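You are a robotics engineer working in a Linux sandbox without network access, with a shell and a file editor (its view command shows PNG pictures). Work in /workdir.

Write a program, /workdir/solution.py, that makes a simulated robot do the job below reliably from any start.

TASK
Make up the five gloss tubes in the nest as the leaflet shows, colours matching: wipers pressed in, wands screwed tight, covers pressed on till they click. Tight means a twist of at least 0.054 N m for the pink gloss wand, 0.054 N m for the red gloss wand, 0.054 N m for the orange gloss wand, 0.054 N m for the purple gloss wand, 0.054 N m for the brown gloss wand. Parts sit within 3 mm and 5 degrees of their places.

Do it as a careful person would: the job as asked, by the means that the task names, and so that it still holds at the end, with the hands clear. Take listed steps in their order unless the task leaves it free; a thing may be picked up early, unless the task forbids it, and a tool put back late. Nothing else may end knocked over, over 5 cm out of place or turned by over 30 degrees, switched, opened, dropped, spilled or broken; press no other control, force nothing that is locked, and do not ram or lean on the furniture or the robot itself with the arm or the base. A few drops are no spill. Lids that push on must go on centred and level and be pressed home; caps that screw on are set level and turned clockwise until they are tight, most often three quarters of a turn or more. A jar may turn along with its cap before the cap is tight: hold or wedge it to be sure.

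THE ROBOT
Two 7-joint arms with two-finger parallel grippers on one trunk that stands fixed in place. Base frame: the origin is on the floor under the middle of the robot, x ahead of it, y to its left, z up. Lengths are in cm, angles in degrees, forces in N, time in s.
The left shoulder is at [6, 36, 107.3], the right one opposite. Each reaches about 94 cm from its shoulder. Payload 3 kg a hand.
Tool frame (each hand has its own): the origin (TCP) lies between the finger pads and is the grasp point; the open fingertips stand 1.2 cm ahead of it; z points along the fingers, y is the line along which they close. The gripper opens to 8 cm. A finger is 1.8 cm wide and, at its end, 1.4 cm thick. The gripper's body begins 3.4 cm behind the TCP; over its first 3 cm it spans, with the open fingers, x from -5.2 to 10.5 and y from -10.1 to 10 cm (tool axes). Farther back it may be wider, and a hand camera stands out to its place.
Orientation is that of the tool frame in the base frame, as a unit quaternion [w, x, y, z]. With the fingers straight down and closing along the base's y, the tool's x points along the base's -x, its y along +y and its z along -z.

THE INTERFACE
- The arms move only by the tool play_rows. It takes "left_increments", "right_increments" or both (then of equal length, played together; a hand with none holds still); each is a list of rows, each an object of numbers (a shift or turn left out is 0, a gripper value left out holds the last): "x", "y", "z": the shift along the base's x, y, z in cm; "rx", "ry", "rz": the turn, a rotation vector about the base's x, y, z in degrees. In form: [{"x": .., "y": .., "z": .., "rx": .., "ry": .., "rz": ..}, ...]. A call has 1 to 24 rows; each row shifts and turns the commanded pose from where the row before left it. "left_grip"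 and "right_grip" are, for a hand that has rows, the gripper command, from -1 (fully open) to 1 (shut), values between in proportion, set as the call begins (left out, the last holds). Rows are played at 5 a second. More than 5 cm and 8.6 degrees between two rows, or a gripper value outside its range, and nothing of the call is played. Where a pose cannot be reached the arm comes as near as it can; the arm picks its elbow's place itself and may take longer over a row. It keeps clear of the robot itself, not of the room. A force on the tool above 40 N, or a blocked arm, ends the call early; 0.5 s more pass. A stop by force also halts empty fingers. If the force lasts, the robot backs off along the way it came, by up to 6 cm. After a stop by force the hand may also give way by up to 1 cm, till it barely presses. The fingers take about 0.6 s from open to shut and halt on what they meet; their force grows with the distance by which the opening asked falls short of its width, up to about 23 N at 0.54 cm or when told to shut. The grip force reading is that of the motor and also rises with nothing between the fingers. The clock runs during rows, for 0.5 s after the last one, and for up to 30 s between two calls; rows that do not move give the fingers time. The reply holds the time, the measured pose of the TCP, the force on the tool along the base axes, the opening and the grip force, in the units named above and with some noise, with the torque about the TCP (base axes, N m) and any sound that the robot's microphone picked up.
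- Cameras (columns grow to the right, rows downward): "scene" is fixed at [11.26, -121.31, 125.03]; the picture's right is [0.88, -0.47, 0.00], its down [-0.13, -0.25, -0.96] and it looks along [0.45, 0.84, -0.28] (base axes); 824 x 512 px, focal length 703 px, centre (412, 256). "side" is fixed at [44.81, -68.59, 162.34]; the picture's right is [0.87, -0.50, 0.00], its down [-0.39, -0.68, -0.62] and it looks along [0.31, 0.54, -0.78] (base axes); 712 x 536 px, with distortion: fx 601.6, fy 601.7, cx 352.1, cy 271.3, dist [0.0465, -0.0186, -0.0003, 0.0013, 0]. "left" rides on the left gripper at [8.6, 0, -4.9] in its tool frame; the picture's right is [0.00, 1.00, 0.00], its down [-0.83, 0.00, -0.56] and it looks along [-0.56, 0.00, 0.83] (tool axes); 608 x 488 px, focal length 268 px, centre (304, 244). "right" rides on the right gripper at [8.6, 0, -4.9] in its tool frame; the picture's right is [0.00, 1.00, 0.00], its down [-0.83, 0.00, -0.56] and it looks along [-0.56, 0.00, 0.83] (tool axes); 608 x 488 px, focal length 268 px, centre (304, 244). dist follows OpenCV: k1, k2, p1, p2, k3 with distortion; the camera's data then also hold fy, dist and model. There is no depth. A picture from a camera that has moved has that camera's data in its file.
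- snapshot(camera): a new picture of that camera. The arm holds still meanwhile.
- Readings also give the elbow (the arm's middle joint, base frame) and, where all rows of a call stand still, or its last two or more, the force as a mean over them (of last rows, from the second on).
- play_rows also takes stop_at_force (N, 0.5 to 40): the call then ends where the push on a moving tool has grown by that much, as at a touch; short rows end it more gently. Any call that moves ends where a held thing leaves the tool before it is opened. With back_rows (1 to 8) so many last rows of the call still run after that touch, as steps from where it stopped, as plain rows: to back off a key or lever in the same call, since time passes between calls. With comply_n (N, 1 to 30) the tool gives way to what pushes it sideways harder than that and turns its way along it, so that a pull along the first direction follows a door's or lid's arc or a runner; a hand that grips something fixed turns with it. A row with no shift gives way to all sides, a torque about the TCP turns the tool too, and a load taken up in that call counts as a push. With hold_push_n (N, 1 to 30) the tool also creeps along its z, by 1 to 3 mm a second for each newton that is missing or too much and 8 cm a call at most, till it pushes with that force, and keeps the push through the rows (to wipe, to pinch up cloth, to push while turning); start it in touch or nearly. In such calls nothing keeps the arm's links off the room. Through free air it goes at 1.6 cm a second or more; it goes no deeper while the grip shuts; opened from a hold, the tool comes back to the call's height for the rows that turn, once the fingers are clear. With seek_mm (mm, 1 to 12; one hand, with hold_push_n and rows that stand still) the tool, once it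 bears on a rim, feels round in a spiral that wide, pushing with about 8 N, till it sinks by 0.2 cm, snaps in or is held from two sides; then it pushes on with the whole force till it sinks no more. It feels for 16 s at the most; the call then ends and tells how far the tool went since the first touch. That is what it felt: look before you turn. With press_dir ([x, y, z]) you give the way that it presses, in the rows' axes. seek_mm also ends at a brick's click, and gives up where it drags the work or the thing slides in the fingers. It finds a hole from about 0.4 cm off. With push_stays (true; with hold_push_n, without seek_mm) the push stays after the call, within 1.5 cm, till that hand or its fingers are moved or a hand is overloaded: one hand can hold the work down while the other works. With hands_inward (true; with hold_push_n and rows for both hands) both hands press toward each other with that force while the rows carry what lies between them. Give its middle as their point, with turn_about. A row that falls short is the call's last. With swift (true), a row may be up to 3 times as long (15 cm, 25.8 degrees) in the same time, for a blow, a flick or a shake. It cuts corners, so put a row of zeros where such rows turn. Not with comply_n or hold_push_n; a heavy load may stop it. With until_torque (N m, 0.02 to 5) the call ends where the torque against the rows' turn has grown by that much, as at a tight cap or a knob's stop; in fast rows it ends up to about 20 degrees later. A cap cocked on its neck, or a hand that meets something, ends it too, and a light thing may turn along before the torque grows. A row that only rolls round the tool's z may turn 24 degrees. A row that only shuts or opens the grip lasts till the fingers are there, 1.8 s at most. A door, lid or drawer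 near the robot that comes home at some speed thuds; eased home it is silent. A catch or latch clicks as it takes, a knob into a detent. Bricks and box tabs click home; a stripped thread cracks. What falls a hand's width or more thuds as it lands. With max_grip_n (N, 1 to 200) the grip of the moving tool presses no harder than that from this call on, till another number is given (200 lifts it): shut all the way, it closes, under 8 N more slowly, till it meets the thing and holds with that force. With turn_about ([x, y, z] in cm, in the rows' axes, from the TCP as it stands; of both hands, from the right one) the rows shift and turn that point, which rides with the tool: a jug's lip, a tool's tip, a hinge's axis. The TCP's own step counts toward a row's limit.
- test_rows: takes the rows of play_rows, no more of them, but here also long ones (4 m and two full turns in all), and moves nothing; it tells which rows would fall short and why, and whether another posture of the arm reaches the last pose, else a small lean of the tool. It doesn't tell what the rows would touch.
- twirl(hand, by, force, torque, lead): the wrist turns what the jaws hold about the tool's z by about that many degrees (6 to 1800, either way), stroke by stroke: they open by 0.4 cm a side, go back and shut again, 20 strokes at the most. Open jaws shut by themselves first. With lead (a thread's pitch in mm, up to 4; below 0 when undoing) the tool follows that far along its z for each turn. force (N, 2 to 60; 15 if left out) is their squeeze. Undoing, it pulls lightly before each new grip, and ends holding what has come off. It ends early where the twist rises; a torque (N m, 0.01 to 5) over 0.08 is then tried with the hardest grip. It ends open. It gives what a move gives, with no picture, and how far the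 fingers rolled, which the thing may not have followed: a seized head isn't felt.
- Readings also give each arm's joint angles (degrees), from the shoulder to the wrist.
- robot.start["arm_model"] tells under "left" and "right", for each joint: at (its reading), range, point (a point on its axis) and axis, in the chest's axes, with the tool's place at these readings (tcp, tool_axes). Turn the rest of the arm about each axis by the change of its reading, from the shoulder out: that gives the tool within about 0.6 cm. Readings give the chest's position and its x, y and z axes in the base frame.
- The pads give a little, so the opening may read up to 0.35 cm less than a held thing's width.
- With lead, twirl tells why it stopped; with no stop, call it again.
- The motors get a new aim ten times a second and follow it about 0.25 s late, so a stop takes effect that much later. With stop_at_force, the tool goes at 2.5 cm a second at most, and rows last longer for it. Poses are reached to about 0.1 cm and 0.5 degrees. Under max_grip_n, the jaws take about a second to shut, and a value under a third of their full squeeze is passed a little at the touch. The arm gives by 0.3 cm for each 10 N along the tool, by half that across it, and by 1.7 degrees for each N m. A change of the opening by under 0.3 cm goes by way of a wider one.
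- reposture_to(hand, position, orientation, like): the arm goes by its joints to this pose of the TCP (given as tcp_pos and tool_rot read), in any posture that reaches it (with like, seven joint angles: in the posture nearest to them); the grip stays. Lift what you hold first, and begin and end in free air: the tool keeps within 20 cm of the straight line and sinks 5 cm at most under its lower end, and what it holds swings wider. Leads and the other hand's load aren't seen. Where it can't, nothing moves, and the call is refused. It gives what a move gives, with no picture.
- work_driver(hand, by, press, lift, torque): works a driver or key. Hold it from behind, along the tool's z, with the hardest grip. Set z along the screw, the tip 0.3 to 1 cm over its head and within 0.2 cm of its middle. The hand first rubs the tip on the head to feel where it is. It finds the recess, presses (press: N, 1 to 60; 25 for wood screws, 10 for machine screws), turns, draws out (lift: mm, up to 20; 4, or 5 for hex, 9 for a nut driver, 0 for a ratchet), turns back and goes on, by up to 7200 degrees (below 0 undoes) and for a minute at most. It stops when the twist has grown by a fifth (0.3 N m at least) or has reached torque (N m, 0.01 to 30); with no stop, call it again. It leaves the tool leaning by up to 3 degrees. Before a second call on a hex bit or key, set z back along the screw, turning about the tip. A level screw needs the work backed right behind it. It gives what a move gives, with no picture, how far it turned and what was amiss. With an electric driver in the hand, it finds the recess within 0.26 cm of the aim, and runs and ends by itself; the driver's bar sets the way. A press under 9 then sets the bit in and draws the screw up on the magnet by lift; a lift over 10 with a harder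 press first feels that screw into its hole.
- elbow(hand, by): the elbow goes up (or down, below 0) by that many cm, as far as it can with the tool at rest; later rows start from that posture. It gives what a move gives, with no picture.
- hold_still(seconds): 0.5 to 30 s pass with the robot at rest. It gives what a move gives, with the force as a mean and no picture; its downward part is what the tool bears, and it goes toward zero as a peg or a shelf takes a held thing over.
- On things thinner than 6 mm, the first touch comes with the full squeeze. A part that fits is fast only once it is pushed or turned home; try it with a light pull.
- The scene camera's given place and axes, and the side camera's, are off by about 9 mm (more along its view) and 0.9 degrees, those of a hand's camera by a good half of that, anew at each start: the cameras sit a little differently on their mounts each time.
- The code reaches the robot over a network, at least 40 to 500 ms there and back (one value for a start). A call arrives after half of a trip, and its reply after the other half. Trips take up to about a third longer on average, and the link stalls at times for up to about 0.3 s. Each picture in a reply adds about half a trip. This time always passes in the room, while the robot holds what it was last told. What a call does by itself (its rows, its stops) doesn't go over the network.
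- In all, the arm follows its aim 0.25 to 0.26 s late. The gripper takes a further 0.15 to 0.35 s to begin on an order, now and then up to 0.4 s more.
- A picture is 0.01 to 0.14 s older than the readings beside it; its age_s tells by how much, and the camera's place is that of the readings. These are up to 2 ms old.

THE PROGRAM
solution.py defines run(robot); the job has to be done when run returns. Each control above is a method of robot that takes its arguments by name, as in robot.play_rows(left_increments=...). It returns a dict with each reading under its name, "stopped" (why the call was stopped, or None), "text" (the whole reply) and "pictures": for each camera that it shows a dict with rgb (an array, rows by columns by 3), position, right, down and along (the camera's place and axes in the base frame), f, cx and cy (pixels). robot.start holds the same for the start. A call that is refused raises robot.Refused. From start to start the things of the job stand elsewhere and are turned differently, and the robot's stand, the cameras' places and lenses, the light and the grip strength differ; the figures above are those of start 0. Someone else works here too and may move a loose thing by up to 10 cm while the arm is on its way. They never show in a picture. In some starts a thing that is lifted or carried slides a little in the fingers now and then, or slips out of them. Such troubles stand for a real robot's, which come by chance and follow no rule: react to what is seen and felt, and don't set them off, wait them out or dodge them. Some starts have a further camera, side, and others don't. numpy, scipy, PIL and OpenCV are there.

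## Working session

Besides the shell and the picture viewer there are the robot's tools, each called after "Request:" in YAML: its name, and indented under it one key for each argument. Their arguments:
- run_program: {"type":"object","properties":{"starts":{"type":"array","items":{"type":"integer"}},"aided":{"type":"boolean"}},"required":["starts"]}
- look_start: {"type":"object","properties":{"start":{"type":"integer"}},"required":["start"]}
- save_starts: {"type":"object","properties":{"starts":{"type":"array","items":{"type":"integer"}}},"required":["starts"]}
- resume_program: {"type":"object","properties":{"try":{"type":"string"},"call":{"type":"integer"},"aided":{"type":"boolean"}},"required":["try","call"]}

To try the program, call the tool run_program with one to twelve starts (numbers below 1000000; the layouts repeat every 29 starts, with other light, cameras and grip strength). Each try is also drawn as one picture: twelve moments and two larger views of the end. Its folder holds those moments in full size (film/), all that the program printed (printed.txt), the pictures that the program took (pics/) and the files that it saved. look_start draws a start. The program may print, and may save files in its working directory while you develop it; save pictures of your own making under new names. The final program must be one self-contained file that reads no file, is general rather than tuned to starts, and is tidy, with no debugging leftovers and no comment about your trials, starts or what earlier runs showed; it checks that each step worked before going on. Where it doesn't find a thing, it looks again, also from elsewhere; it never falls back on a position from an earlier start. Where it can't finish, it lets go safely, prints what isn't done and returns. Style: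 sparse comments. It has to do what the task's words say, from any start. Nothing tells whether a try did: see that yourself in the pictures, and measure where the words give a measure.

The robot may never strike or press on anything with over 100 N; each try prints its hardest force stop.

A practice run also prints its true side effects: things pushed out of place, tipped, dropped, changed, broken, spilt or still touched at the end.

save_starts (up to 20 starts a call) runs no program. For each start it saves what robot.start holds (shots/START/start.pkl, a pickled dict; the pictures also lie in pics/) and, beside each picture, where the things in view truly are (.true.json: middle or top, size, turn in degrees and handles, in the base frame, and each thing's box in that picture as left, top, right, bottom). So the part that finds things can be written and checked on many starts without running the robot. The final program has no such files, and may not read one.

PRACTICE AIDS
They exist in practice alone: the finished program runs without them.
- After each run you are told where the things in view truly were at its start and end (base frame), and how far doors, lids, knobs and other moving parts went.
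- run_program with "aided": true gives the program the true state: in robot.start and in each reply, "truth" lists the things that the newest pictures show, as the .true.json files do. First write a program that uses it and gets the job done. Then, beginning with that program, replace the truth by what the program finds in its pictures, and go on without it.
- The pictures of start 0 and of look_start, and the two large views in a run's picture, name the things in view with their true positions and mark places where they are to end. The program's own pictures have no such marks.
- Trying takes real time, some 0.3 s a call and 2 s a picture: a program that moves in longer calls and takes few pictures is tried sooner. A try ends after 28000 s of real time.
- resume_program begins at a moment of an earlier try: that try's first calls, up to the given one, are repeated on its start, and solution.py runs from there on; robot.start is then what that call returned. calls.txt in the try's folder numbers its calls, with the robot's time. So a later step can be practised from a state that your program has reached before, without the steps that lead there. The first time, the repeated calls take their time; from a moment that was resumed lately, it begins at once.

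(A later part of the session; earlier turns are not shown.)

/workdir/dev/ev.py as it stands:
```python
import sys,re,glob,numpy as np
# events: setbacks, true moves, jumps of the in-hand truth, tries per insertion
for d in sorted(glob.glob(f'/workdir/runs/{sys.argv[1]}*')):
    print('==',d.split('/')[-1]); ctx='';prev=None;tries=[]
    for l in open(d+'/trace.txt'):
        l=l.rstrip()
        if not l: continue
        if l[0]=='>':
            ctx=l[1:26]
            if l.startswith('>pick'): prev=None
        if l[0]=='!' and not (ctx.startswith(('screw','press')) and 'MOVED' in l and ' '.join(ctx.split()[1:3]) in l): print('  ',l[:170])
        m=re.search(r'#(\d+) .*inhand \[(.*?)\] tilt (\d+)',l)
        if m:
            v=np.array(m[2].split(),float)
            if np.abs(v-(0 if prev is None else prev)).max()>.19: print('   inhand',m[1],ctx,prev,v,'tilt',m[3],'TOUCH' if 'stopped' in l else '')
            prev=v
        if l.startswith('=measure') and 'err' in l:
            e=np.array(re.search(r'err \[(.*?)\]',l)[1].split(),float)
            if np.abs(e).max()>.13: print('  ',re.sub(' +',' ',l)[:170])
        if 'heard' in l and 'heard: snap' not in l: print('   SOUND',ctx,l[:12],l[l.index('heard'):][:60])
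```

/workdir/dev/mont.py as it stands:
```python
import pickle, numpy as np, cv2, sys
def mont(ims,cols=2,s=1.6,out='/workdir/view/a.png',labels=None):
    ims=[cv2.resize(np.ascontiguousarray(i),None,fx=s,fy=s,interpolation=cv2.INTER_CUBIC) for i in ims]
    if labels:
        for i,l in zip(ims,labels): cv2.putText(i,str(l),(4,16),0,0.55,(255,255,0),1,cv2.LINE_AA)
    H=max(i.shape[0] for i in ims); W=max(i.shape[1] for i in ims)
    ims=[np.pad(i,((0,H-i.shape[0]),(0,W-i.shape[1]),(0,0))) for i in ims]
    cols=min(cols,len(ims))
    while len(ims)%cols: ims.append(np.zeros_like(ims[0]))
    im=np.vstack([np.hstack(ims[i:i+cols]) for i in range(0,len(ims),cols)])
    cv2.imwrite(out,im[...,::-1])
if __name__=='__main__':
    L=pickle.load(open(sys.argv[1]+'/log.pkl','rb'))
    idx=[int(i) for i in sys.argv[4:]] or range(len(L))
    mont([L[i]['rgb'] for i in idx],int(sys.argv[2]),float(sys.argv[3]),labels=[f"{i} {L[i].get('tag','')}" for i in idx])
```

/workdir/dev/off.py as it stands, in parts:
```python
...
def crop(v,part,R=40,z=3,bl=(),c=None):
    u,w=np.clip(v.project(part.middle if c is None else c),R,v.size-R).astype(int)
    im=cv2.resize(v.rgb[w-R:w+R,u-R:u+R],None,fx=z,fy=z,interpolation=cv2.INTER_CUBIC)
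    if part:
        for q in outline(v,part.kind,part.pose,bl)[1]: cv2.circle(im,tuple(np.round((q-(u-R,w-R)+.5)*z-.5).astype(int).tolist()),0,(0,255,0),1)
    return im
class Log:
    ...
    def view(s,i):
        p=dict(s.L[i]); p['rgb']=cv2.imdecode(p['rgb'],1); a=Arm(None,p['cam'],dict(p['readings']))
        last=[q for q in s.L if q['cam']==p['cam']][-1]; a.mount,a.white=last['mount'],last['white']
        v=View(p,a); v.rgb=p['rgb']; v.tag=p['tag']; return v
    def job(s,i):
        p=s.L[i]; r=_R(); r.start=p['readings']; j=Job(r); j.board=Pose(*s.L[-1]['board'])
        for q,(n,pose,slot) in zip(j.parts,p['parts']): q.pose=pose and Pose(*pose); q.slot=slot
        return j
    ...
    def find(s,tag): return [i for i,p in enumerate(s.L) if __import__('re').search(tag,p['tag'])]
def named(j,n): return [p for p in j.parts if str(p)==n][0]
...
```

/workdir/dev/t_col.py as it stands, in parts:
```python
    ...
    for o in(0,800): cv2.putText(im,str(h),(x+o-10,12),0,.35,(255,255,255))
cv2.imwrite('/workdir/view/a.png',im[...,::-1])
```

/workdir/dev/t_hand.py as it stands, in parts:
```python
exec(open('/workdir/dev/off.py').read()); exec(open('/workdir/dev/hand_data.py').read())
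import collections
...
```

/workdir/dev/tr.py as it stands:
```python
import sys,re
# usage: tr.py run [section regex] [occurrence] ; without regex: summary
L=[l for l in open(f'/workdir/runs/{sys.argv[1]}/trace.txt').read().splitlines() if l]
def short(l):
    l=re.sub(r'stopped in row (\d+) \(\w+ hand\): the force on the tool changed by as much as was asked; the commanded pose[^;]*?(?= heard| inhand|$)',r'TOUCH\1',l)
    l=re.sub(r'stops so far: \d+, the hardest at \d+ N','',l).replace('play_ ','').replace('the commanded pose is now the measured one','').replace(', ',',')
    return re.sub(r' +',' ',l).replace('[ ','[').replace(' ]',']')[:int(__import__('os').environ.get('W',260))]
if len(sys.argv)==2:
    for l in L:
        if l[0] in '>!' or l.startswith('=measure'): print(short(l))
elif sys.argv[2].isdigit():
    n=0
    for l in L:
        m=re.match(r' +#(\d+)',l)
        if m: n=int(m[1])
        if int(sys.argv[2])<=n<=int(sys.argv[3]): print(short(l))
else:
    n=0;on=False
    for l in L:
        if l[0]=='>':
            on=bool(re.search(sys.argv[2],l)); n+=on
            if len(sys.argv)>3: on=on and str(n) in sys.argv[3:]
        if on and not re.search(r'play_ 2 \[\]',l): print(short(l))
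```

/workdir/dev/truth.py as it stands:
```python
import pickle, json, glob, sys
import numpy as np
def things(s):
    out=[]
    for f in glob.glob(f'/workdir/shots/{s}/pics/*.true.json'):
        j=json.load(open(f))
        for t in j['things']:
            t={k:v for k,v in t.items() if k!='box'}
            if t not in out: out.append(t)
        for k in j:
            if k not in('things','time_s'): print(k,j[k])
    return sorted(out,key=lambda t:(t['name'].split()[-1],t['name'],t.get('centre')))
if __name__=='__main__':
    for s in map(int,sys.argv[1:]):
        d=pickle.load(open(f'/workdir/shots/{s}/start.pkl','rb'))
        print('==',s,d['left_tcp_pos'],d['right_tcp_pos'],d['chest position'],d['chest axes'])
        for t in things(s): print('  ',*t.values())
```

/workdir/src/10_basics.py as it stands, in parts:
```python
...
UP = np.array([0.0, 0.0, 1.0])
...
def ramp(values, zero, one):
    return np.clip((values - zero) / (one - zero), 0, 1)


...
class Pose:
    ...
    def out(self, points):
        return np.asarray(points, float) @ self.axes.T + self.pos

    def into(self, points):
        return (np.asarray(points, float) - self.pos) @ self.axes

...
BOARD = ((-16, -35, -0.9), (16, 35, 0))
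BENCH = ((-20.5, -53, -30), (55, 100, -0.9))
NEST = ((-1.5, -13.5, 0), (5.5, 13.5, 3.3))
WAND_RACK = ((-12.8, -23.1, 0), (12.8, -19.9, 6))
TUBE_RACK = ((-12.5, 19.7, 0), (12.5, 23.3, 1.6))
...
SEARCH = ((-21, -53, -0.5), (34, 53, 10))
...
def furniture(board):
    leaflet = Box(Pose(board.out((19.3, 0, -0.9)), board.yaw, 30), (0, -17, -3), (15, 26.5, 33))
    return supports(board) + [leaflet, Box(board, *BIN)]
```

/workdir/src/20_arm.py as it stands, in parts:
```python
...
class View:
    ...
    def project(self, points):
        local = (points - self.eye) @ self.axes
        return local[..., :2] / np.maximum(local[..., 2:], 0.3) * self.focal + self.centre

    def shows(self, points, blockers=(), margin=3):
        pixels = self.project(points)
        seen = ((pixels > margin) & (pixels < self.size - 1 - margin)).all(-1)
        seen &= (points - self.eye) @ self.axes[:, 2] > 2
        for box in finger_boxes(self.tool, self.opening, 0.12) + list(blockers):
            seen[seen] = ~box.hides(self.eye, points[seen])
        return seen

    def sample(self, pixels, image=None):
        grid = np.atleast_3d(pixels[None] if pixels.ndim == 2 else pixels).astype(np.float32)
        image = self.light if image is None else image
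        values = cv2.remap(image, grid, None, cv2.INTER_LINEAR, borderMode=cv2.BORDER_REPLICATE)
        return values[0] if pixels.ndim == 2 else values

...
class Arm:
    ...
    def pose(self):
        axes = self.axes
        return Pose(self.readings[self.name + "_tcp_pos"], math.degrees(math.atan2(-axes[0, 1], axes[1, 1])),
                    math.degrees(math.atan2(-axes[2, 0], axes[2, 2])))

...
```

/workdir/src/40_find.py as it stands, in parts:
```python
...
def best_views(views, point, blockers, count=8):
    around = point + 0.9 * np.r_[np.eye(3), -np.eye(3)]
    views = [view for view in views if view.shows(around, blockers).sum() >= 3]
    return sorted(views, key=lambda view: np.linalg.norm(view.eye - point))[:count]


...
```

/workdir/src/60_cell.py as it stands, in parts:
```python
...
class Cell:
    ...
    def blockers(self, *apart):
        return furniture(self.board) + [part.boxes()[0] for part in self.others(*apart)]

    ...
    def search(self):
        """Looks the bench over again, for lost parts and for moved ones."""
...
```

Request:
run_program:
  starts: [2,3,4,7]
  aided: true

```text
start 2: the program ran to its end; ended at 503 s after 304 calls; force stops 0; side effects: none; picture: runs/018_start2/film.png
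truly, at the start (base frame, cm): pink gloss tube middle [61.2, 4.0, 79.6], turned -120.0 degrees; red gloss tube middle [81.3, 15.5, 79.6], turned 165.0 degrees; orange gloss tube middle [61.7, 35.6, 78.7], turned 30.0 degrees; purple gloss tube middle [84.2, 0.6, 79.6], turned 125.0 degrees; brown gloss tube middle [60.8, 12.3, 79.6], turned -116.0 degrees; wiper middle [60.5, 28.5, 77.7], turned 90.0 degrees; pink gloss wand middle [75.5, -22.5, 80.2], turned 90.0 degrees; pink cover middle [57.9, -16.1, 77.6], turned 59.0 degrees; wiper middle [65.5, 28.5, 77.7], turned 90.0 degrees; red gloss wand middle [60.5, -22.5, 80.2], turned 90.0 degrees; red cover middle [61.7, -10.2, 77.6], turned 124.0 degrees; wiper middle [70.5, 28.5, 77.7], turned 90.0 degrees; orange gloss wand middle [80.5, -22.5, 80.2], turned 90.0 degrees; orange cover middle [80.7, -9.1, 77.6], turned 145.0 degrees; wiper middle [75.5, 28.5, 77.7], turned 90.0 degrees; purple gloss wand middle [65.5, -22.5, 80.2], turned 90.0 degrees
truly, at the end (base frame, cm): pink gloss tube middle [61.2, 4.0, 79.6], turned -120.0 degrees; red gloss tube middle [81.3, 15.5, 79.6], turned 165.0 degrees; orange gloss tube middle [61.7, 35.6, 78.7], turned 30.0 degrees; purple gloss tube middle [84.2, 0.6, 79.6], turned 125.0 degrees; brown gloss tube middle [60.8, 12.3, 79.6], turned -116.0 degrees; wiper middle [66.6, 11.9, 76.4], turned -180.0 degrees; pink gloss wand middle [63.2, -8.0, 76.8], turned -176.0 degrees; pink cover middle [57.9, -16.1, 77.6], turned 59.0 degrees; wiper middle [74.8, 6.6, 79.7], turned 90.0 degrees; red gloss wand middle [74.1, -15.5, 78.6], turned 146.0 degrees; red cover middle [61.7, -10.2, 77.6], turned 124.0 degrees; wiper middle [64.0, 35.0, 75.5], turned -169.0 degrees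; orange gloss wand middle [80.5, -22.5, 80.2], turned 90.0 degrees; orange cover middle [80.7, -9.1, 77.6], turned 145.0 degrees; wiper middle [75.2, 13.3, 76.4], turned 34.0 degrees; purple gloss wand middle [65.5, -22.5, 80.2], turned 90.0 degrees
[-3.94 12.85  0.53] 81
[4.26 7.56 3.83] 0
[-6.56 35.95 -0.37] 81
[ 4.66 14.26  0.53] 81
fast 00000 cpu 38

start 3: the program ran to its end; ended at 404 s after 298 calls; force stops 0; side effects: gloss wiper brown is still touched; picture: runs/018_start3/film.png
truly, at the start (base frame, cm): pink gloss tube middle [74.3, 13.9, 79.6], turned -85.0 degrees; red gloss tube middle [54.8, 33.2, 78.7], turned 48.0 degrees; orange gloss tube middle [53.2, -14.0, 79.6], turned 69.0 degrees; purple gloss tube middle [46.1, 5.9, 79.6], turned 31.0 degrees; brown gloss tube middle [67.5, 31.4, 78.7], turned 68.0 degrees; wiper middle [50.5, 23.5, 77.7], turned 90.0 degrees; pink gloss wand middle [65.5, -27.5, 80.2], turned 90.0 degrees; pink cover middle [42.3, -21.5, 76.7], turned 32.0 degrees; wiper middle [55.5, 23.5, 77.7], turned 90.0 degrees; red gloss wand middle [50.5, -27.5, 80.2], turned 90.0 degrees; red cover middle [66.2, -31.9, 77.6], turned -80.0 degrees; wiper middle [60.5, 23.5, 77.7], turned 90.0 degrees; orange gloss wand middle [70.5, -27.5, 80.2], turned 90.0 degrees; orange cover middle [55.7, -40.4, 77.6], turned 94.0 degrees; wiper middle [65.5, 23.5, 77.7], turned 90.0 degrees; purple gloss wand middle [55.5, -27.5, 80.2], turned 90.0 degrees
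truly, at the end (base frame, cm): pink gloss tube middle [74.3, 13.9, 79.6], turned -85.0 degrees; red gloss tube middle [54.8, 33.2, 78.7], turned 48.0 degrees; orange gloss tube middle [53.2, -14.0, 79.6], turned 69.0 degrees; purple gloss tube middle [46.1, 5.9, 79.6], turned 31.0 degrees; brown gloss tube middle [67.5, 31.4, 78.7], turned 68.0 degrees; wiper middle [54.5, 8.8, 76.5], turned -87.0 degrees; pink gloss wand middle [47.6, -19.4, 76.8], turned -154.0 degrees; pink cover middle [42.3, -21.5, 76.7], turned 32.0 degrees; wiper middle [65.0, 1.6, 79.7], turned 61.0 degrees; red gloss wand middle [65.7, -22.0, 78.3], turned -125.0 degrees; red cover middle [66.2, -31.9, 77.6], turned -80.0 degrees; wiper middle [53.2, 34.4, 75.5], turned 79.0 degrees; orange gloss wand middle [70.5, -27.5, 80.2], turned 90.0 degrees; orange cover middle [55.7, -40.4, 77.6], turned 94.0 degrees; wiper middle [69.7, 10.1, 76.5], turned -67.0 degrees; purple gloss wand middle [55.5, -27.5, 80.2], turned 90.0 degrees
the fingers did not close on it
[-6.01 14.71  0.69] 180
[4.49 7.51 3.89] 0
[-7.31 40.31 -0.31] 81
[ 9.19 16.01  0.69] 180
fast 00000 cpu 35

start 4: the program ran to its end; ended at 421 s after 303 calls; force stops 0; side effects: none; picture: runs/018_start4/film.png
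truly, at the start (base frame, cm): pink gloss tube middle [51.9, -16.1, 79.6], turned 131.0 degrees; red gloss tube middle [48.9, -6.8, 79.6], turned -88.0 degrees; orange gloss tube middle [45.1, 12.7, 79.6], turned -99.0 degrees; purple gloss tube middle [52.6, 31.9, 78.7], turned -110.0 degrees; brown gloss tube middle [56.5, -11.0, 79.6], turned -167.0 degrees; wiper middle [50.5, 23.5, 77.7], turned 90.0 degrees; pink gloss wand middle [65.5, -27.5, 80.2], turned 90.0 degrees; pink cover middle [69.7, -8.3, 77.6], turned -10.0 degrees; wiper middle [55.5, 23.5, 77.7], turned 90.0 degrees; red gloss wand middle [50.5, -27.5, 80.2], turned 90.0 degrees; red cover middle [61.9, -45.0, 76.7], turned 115.0 degrees; wiper middle [60.5, 23.5, 77.7], turned 90.0 degrees; orange gloss wand middle [70.5, -27.5, 80.2], turned 90.0 degrees; orange cover middle [77.7, -36.2, 76.7], turned 99.0 degrees; wiper middle [65.5, 23.5, 77.7], turned 90.0 degrees; purple gloss wand middle [55.5, -27.5, 80.2], turned 90.0 degrees
truly, at the end (base frame, cm): pink gloss tube middle [51.9, -16.1, 79.6], turned 131.0 degrees; red gloss tube middle [48.9, -6.8, 79.6], turned -88.0 degrees; orange gloss tube middle [45.1, 12.7, 79.6], turned -99.0 degrees; purple gloss tube middle [52.7, 31.9, 78.7], turned -112.0 degrees; brown gloss tube middle [56.5, -11.0, 79.6], turned -167.0 degrees; wiper middle [50.7, 7.2, 76.5], turned -89.0 degrees; pink gloss wand middle [59.5, -20.5, 78.6], turned 147.0 degrees; pink cover middle [69.7, -8.3, 77.6], turned -11.0 degrees; wiper middle [64.7, 1.6, 79.7], turned 26.0 degrees; red gloss wand middle [67.7, -23.2, 76.8], turned -175.0 degrees; red cover middle [61.9, -45.0, 76.7], turned 115.0 degrees; wiper middle [52.6, 34.0, 75.6], turned 90.0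 degrees; orange gloss wand middle [70.5, -27.5, 80.2], turned 90.0 degrees; orange cover middle [77.7, -36.2, 76.7], turned 99.0 degrees; wiper middle [72.6, 10.4, 76.5], turned -87.0 degrees; purple gloss wand middle [55.5, -27.5, 80.2], turned 90.0 degrees
[-9.9  13.23  0.62] 180
[4.11 7.64 3.82] 0
[-8.03 40.03 -0.28] 0
[12.   16.45  0.62] 180
fast 00000 cpu 37

start 7: the program ran to its end; ended at 401 s after 299 calls; force stops 0; side effects: none; picture: runs/018_start7/film.png
truly, at the start (base frame, cm): pink gloss tube middle [35.6, -14.1, 79.6], turned 47.0 degrees; red gloss tube middle [48.0, 9.5, 79.6], turned 62.0 degrees; orange gloss tube middle [35.4, 6.9, 79.6], turned -109.0 degrees; purple gloss tube middle [65.8, -14.7, 79.6], turned 54.0 degrees; brown gloss tube middle [42.8, 23.2, 78.7], turned 62.0 degrees; wiper middle [40.5, 13.5, 77.7], turned 90.0 degrees; pink gloss wand middle [55.5, -37.5, 80.2], turned 90.0 degrees; pink cover middle [66.1, -49.9, 77.6], turned -13.0 degrees; wiper middle [45.5, 13.5, 77.7], turned 90.0 degrees; red gloss wand middle [40.5, -37.5, 80.2], turned 90.0 degrees; red cover middle [48.0, -55.0, 76.7], turned 25.0 degrees; wiper middle [50.5, 13.5, 77.7], turned 90.0 degrees; orange gloss wand middle [60.5, -37.5, 80.2], turned 90.0 degrees; orange cover middle [41.0, -31.0, 77.6], turned 43.0 degrees; wiper middle [55.5, 13.5, 77.7], turned 90.0 degrees; purple gloss wand middle [45.5, -37.5, 80.2], turned 90.0 degrees
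truly, at the end (base frame, cm): pink gloss tube middle [35.6, -14.1, 79.6], turned 47.0 degrees; red gloss tube middle [48.0, 9.5, 79.6], turned 62.0 degrees; orange gloss tube middle [35.4, 6.9, 79.6], turned -109.0 degrees; purple gloss tube middle [65.8, -14.7, 79.6], turned 54.0 degrees; brown gloss tube middle [42.8, 23.2, 78.7], turned 62.0 degrees; wiper middle [40.9, -2.3, 76.5], turned -59.0 degrees; pink gloss wand middle [41.1, -27.6, 76.8], turned -34.0 degrees; pink cover middle [66.1, -49.9, 77.6], turned -13.0 degrees; wiper middle [54.8, -8.4, 79.7], turned 29.0 degrees; red gloss wand middle [56.7, -32.7, 76.8], turned 180.0 degrees; red cover middle [48.0, -55.0, 76.7], turned 25.0 degrees; wiper middle [40.6, 22.4, 75.5], turned 131.0 degrees; orange gloss wand middle [60.5, -37.5, 80.2], turned 90.0 degrees; orange cover middle [41.0, -31.0, 77.6], turned 43.0 degrees; wiper middle [60.8, -3.4, 76.5], turned -114.0 degrees; purple gloss wand middle [45.5, -37.5, 80.2], turned 90.0 degrees
[-9.64 13.67  0.58] 180
[4.26 7.58 3.78] 0
[-9.95 38.37 -0.42] 81
[10.26 12.58  0.58] 180
fast 00000 cpu 38
```

```bash
cd /workdir && cat > dev/drops.py <<'E'
def drop_case(s):
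    g=Log(f'018_start{s}'); I=g.find('survey'); I=[i for i in I if i>30]
    T={}
    for i in range(I[0],len(g.L)):
        for t in g.L[i]['readings']['truth']: T[(t['name'],tuple(t['centre']) if t['name']=='wiper' else 0)]=t
    return g,I,list(T.values())
E
python - <<'E'
exec(open('/workdir/dev/off.py').read()); exec(open('/workdir/dev/drops.py').read())
ims=[];lab=[]
for s in (2,3,4,7):
    g,I,T=drop_case(s); j=g.job(len(g.L)-1); vs=[g.view(i) for i in I]
    for t in T:
        if t['name'] in('pink gloss wand','red gloss wand'):
            p=named(j,t['name'].replace(' gloss','')); print(s,p,j.board.into(t['centre']),t['tilt'],p.pose and (j.board.into(p.pose.out(3.8*UP)),round(p.pose.lean)))
        if t['name']=='wiper' and s in(2,3,4) or t['name'] in('pink gloss wand','red gloss wand') and t['tilt']<80:
            c=np.array(t['centre'])
            for v in best_views(vs,c,j.blockers(),3): 
                R=25 if t['name']=='wiper' else 75
                ims.append(crop(v,None,R,75/R,(),c)); lab.append(f"{s} {t['tilt']} {np.linalg.norm(v.eye-c):.0f}")
mont(ims,9,1,'/workdir/view/a.png',lab)
E
python dev/ev.py 018 | grep -v SOUND | cut -c1-150
```

```text
2 pink wand [-7.33 -7.05  0.93] 90 (array([-7.3 , -7.08,  0.93]), 90)
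2 red wand [  3.58 -14.54   2.73] 47 None
3 pink wand [-12.91 -13.49   0.99] 90 (array([-12.95, -13.49,   0.92]), 90)
3 red wand [  5.19 -16.09   2.49] 115 (array([  5.17, -16.03,   2.37]), 115)
4 pink wand [ -1.07 -14.46   2.72] 47 (array([ -1.19, -10.15,   6.01]), 123)
4 red wand [  7.14 -17.16   0.92] 90 (array([  7.27, -16.38,   0.88]), 88)
7 pink wand [ -9.43 -11.63   0.88] 90 (array([ -9.43, -11.65,   0.91]), 90)
7 red wand [  6.17 -16.72   0.88] 90 (array([  6.22, -16.56,   0.91]), 89)
== 018_start2
   !MOVED #168 pink wand [63.4, -11.9, 87.7] 4 -> [63.2, -8.0, 76.8] 90
   !MOVED #186 red wand [74.1, -14.9, 87.7] 4 -> [74.1, -15.5, 78.6] 47
== 018_start3
   !MOVED #111 red tube [54.8, 33.2, 78.7] 0 -> [55.3, 33.2, 78.8] 8
   !MOVED #112 red tube [55.3, 33.2, 78.8] 8 -> [54.8, 33.2, 78.7] 0
   !pick white wiper: the fingers did not close on it
   !MOVED #162 pink wand [53.5, -20.4, 87.8] 4 -> [47.6, -19.4, 76.8] 90
   !MOVED #180 red wand [65.4, -19.5, 87.9] 4 -> [65.7, -22.0, 78.3] 115
== 018_start4
   !MOVED #168 pink wand [59.6, -22.2, 87.7] 4 -> [59.5, -20.5, 78.6] 47
   !MOVED #186 red wand [67.5, -19.4, 87.8] 4 -> [67.7, -23.2, 76.8] 90
== 018_start7
   !MOVED #163 pink wand [43.2, -32.5, 87.9] 4 -> [41.1, -27.6, 76.8] 90
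   !MOVED #181 red wand [56.7, -28.9, 87.9] 4 -> [56.7, -32.7, 76.8] 90
```

View /workdir/view/a.png

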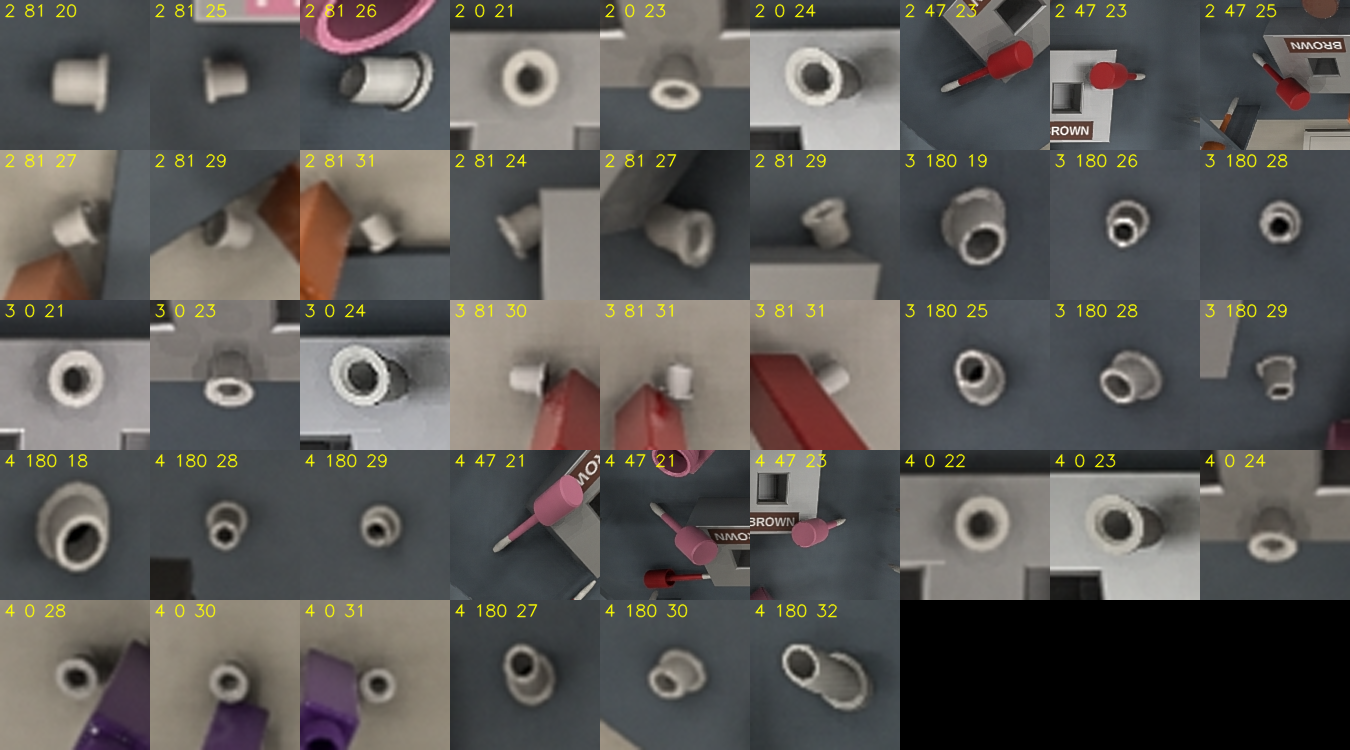

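```bash
cd /workdir && W=220 python dev/tr.py 018_start3 "pick white wiper" 5; W=200 python dev/tr.py 018_start3 145 160;  python - <<'E'
exec(open('/workdir/dev/off.py').read())
g=Log('018_start3'); I=g.find('pick white wiper'); print(I)
mont([g.view(i).rgb for i in (I[-2],I[-1],I[-1]+1,I[-1]+7,I[-1]+9,len(g.L)-1)],3,0.9,'/workdir/view/a.png',list('abcdef'))
E
```

```text
>pick white wiper left cost 0.3 from [70.51 23.59 78.89] 330 0 to [62.51 -5.91 85.24] 285 0
 #132 t204.3 l 24 [0.44999999999999996] [76.58 20.08 88.41] -30.1 0.1 F[0.0,0.4,0.1] T0.0 o2.23 
 #133 t205.5 l 3 [0.44999999999999996] [76.6 20.03 86.46] -30.1 -0.0 F[0.3,-0.5,0.5] T0.01 o2.23 
 #134 pic 30
 #136 t207.6 l 6 [0.44999999999999996] [70.64 23.58 86.5] -30.1 -0.0 F[0.0,0.4,1.2] T0.02 o2.23 
 #137 pic 31
=measure white wiper True agree 0.95 at [70.52 23.56 77.02] 0.0 0.0 moved [0.02 -0.02 0.01] 0.0 
 #138 t209.0 l 3 [] [70.54 23.61 86.39] -30.1 -0.0 F[-0.5,-0.1,-0.1] T0.01 o2.23 
 #139 t212.6 l 15 [5] [70.58 23.73 79.44] -30.1 -0.0 F[-0.1,0.0,-0.4] T0.04 o2.23 
 #140 t214.0 l 4 [5] [70.54 23.66 78.97] -29.5 -0.0 F[0.1,-0.1,0.0] T0.0 o2.23 
 #141 t216.2 l 6 [200,1.0] [70.46 23.56 78.95] -29.5 -0.0 F[-0.3,-1.6,0.4] T0.0 o0.91 
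 #142 t218.3 l 6 [200,0.44999999999999996] [70.23 23.07 78.96] -30.0 0.0 F[-7.5,-8.9,1.0] T-0.01 o2.11 
!pick white wiper: the fingers did not close on it
 #143 t221.2 l 6 [200,0.25] [70.03 22.72 79.] -30.1 0.1 F[-5.9,-4.8,0.3] T-0.02 o2.95 
 #145 t225.9 l 18 [] [38.27 50.59 110.1] -19.9 0.0 F[-0.7,0.6,-0.3] T0.0 o3.03 
 #147 t230.0 r 17 [0.32499999999999996] [70.51 -22.37 86.26] 45.0 0.0 F[0.6,0.2,0.2] T0.01 o2.73 
 #148 pic 32
 #150 t232.0 r 6 [0.32499999999999996] [65.48 -27.33 86.33] 45.0 0.0 F[-0.1,0.7,-0.7] T-0.04 o2.73 
 #151 pic 33
=measure pink wand True agree 0.98 at [65.47 -27.48 76.33] 0.0 0.0 moved [-0.03 -0.04 0.04] 0.0 err [-0.03 0.02 -0.07]
 #152 t233.4 r 3 [] [65.52 -27.44 86.33] 45.0 0.0 F[0.1,0.4,0.6] T-0.01 o2.73 
 #153 t235.2 r 6 [5] [65.45 -27.51 83.73] 45.0 0.0 F[0.4,-0.6,-0.5] T-0.01 o2.73 
 #154 t236.6 r 4 [5] [65.47 -27.54 83.18] 45.0 0.0 F[-0.8,-0.6,-0.8] T0.01 o2.73 
 #155 t238.8 r 6 [200,1.0] [65.46 -27.54 83.18] 45.0 0.0 F[0.7,0.3,-0.2] T-0.01 o1.72 
 #156 pic 34
 #157 t240.8 r 6 [] [65.45 -27.51 84.35] 45.0 0.0 F[-0.6,1.0,1.0] T0.02 o1.72 inhand [-0. -0.03 -0.] tilt 0
 #158 t242.9 r 8 [] [65.61 -27.41 91.93] 45.0 0.0 F[0.3,-0.1,-0.7] T0.01 o1.72 inhand [0.02 -0.06 0.02] tilt 0
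 #160 t245.6 r 10 [] [53.53 -20.27 92.02] 90.0 3.8 F[0.0,-0.3,-0.5] T-0.01 o1.72 inhand [0.02 0.03 0.03] tilt 4
[18, 19, 20, 21, 22, 23, 24, 25, 26, 27, 28, 29, 30, 31]
```

View /workdir/view/a.png

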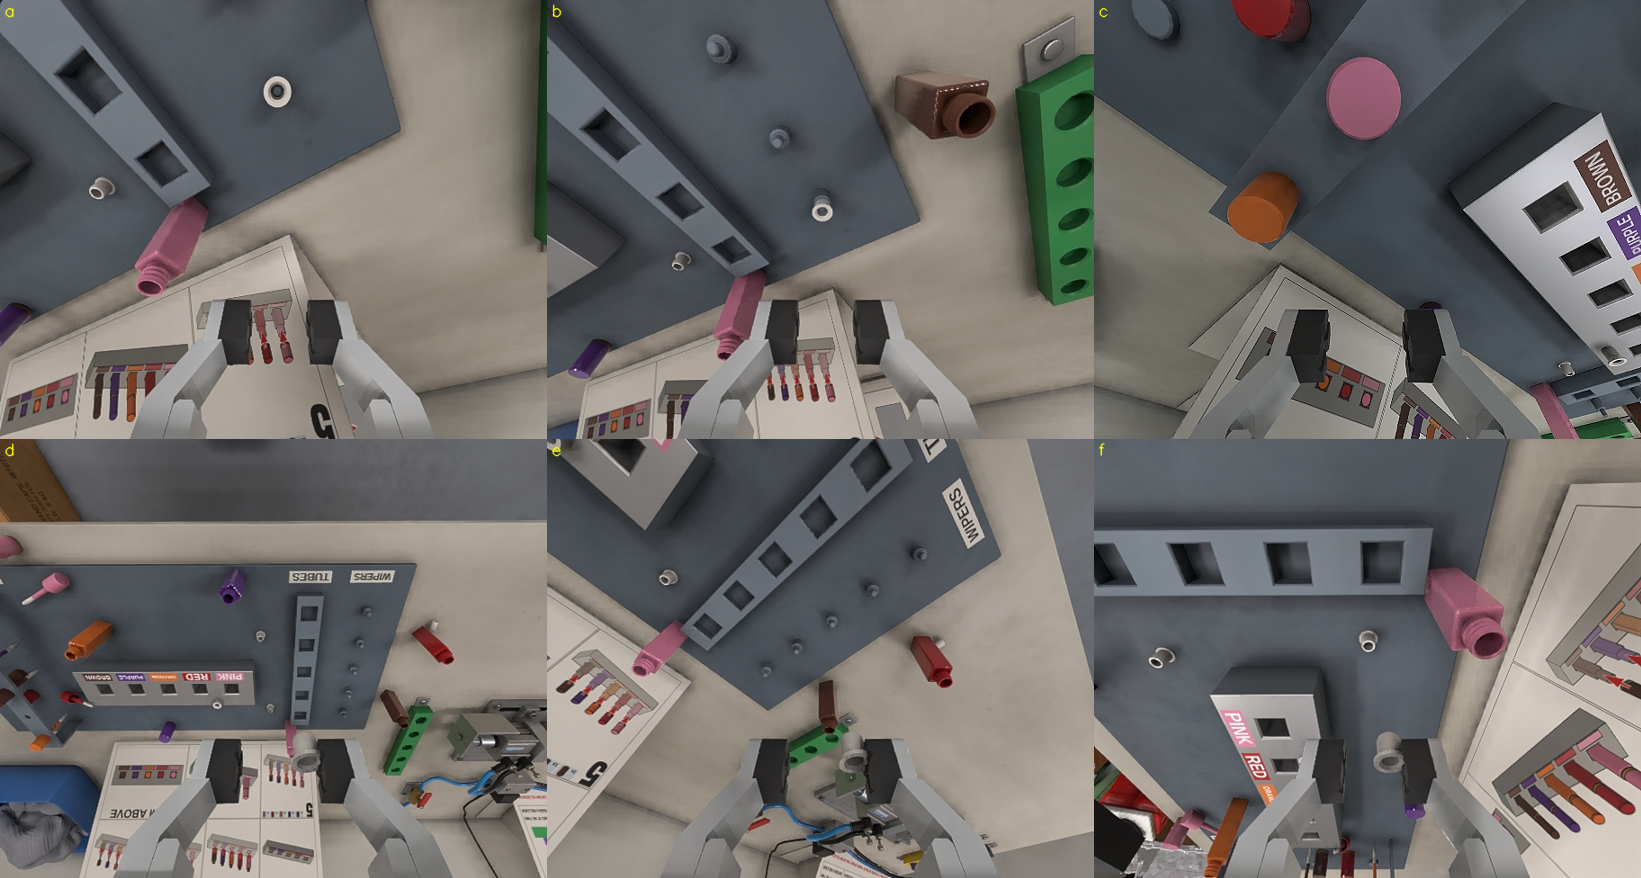

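```bash
cd /workdir && cat > dev/t_wgrip.py <<'E'
exec(open('/workdir/dev/off.py').read())
import re,os
for pat in sys.argv[1:]:
    rows=[]
    for d in sorted(glob.glob(f'/workdir/runs/{pat}*')):
        if not os.path.exists(d+'/trace.txt'): continue
        on=False
        for l in open(d+'/trace.txt'):
            m=re.match(r'=measure white wiper True .* at \[(.*?)\]',l)
            if m: at=np.array(m[1].split(),float); on=True
            m=re.search(r'play_ 6 \[(\d+), 1.0\] \[(.*?)\] (\S+) (\S+) F.* o(\S+)',l)
            if l.startswith('>') : on=False
            if m and on:
                P=Pose(np.array(m[2].split(),float),float(m[3]),float(m[4])); e=P.into(at+1.075*UP); rows.append((-e[2],e[0],e[1],float(m[5]),int(m[1]),P.lean)); on=False
    rows.sort(); print(pat,len(rows),{r[4] for r in rows}); print(' '.join(f'{r[0]:.2f}:{r[3]}' for r in rows)); print([np.round(r,3) for r in rows if r[3]<1.15])
E
python dev/t_wgrip.py 013 015 017 018
```

```text
013 9 {15}
0.92:1.27 0.96:1.23 0.99:1.2 0.99:1.18 1.01:1.21 1.03:1.24 1.03:1.21 1.04:1.17 1.07:1.21
[]
015 41 {15}
0.66:1.27 0.71:1.27 0.72:1.22 0.73:1.27 0.73:1.23 0.73:1.26 0.73:1.22 0.74:1.24 0.74:1.27 0.75:1.23 0.75:1.25 0.75:1.24 0.76:1.26 0.76:1.22 0.76:1.23 0.77:1.24 0.78:1.25 0.78:1.26 0.78:1.21 0.79:1.25 0.80:1.23 0.81:1.26 0.81:1.26 0.81:1.27 0.83:1.26 0.84:1.24 0.85:1.23 0.85:1.24 0.86:1.2 0.86:1.22 0.86:1.25 0.86:1.25 0.86:1.23 0.87:1.2 0.88:1.23 0.88:1.22 0.89:1.24 0.91:1.26 0.94:1.26 0.99:1.25 1.02:1.24
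[]
017 60 {200}
0.70:1.21 0.71:1.17 0.72:1.21 0.74:1.19 0.75:1.21 0.76:1.19 0.77:1.15 0.77:1.21 0.77:1.22 0.77:1.2 0.77:1.19 0.77:1.19 0.77:1.21 0.77:1.19 0.78:1.23 0.79:1.19 0.79:1.2 0.80:1.17 0.80:1.21 0.80:1.2 0.80:1.2 0.80:1.23 0.81:1.24 0.81:1.21 0.81:1.2 0.81:1.17 0.82:1.21 0.82:1.19 0.82:1.19 0.83:1.19 0.83:1.2 0.83:1.24 0.83:1.22 0.83:1.18 0.83:1.21 0.83:1.19 0.83:1.19 0.84:1.18 0.84:1.18 0.84:1.16 0.84:1.21 0.84:1.19 0.84:1.22 0.85:1.19 0.85:1.23 0.86:1.22 0.86:1.18 0.87:1.18 0.88:1.2 0.88:1.21 0.88:1.21 0.88:1.19 0.89:1.2 0.89:1.2 0.89:1.2 0.90:1.23 0.90:1.18 0.92:1.21 0.92:1.19 0.93:1.21
[]
018 20 {200}
0.67:1.12 0.70:1.19 0.72:1.18 0.74:1.2 0.75:1.15 0.77:1.21 0.77:1.2 0.77:1.22 0.77:1.23 0.80:1.2 0.81:1.17 0.83:1.16 0.84:1.16 0.84:1.21 0.86:0.91 0.86:1.15 0.86:1.16 0.88:1.13 0.90:1.17 0.94:1.18
[array([  0.67,   0.06,   0.04,   1.12, 200.  ,  -0.1 ]), array([  0.85,   0.05,   0.03,   0.91, 200.  ,  -0.  ]), array([  0.88,  -0.1 ,  -0.01,   1.13, 200.  ,   0.  ])]
```

```bash
cd /workdir && python - <<'E'
exec(open('/workdir/dev/off.py').read()); exec(open('/workdir/dev/drops.py').read())
def specks(views, board, blockers):
    cell=0.2
    grid=np.stack(np.meshgrid(*(np.arange(a,b,cell) for a,b in zip(*SEARCH))  ,indexing='ij'),-1)[:,:,0]
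    for low,high in (BENCH,BOARD,NEST,WAND_RACK,TUBE_RACK):
        grid[((grid>low)&(grid<high))[...,:2].all(-1),2]=high[2]+0.8
    pts=board.out(grid); layers=[]
    for v in views:
        hue,sat,val=v.sample(v.project(pts),v.hsv).transpose(2,0,1)
        val=np.log(val); 
        hat=cv2.morphologyEx(val,cv2.MORPH_TOPHAT,np.ones((9,9)))
        img=cv2.GaussianBlur(ramp(hat,0.05,0.4)*ramp(sat,0.4,0.25),(0,0),1.8)
        layers.append(np.where(v.shows(pts,blockers)&(np.linalg.norm(pts-v.eye,axis=-1)<45),img,np.nan))
    layers=np.array(layers); n=np.isfinite(layers).sum(0)
    return pts,np.nansum(layers,0)/(n+1)
ims=[]
for s in (2,3,4,7):
    g,I,T=drop_case(s); j=g.job(len(g.L)-1); vs=[g.view(i) for i in I]
    t=time.time(); pts,m=specks(vs,j.board,furniture(j.board)); print(time.time()-t)
    im=cv2.cvtColor(np.clip(m*400,0,255).astype(np.uint8),cv2.COLOR_GRAY2RGB)
    for t in T:
        if t['name']=='wiper':
            d=np.linalg.norm((pts-t['centre'])[...,:2],axis=-1); a,b=np.unravel_index(d.argmin(),d.shape); cv2.circle(im,(int(b),int(a)),9,(255,0,0),1); print(s,t['tilt'],m[d<.5].max())
    ims.append(im)
mont(ims,2,1.5,'/workdir/view/a.png',list('2347'))
E
```

```text
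2.3463382720947266
2 81 0.7686557769775391
2 0 0.7425257205963135
2 81 0.5455898557390485
2 81 0.7485066056251526
2.1671040058135986
3 180 0.6864905790849165
3 0 0.7247131135728624
3 81 0.39895449365888325
3 180 0.7024700376722548
2.213829755783081
4 180 0.6945283889770508
4 0 0.7517509460449219
4 0 0.3467226709638323
4 180 0.715182900428772
2.21234393119812
7 180 0.6796648237440321
7 0 0.7182392014397515
7 81 0.4860410690307617
7 180 0.6594371795654297
```

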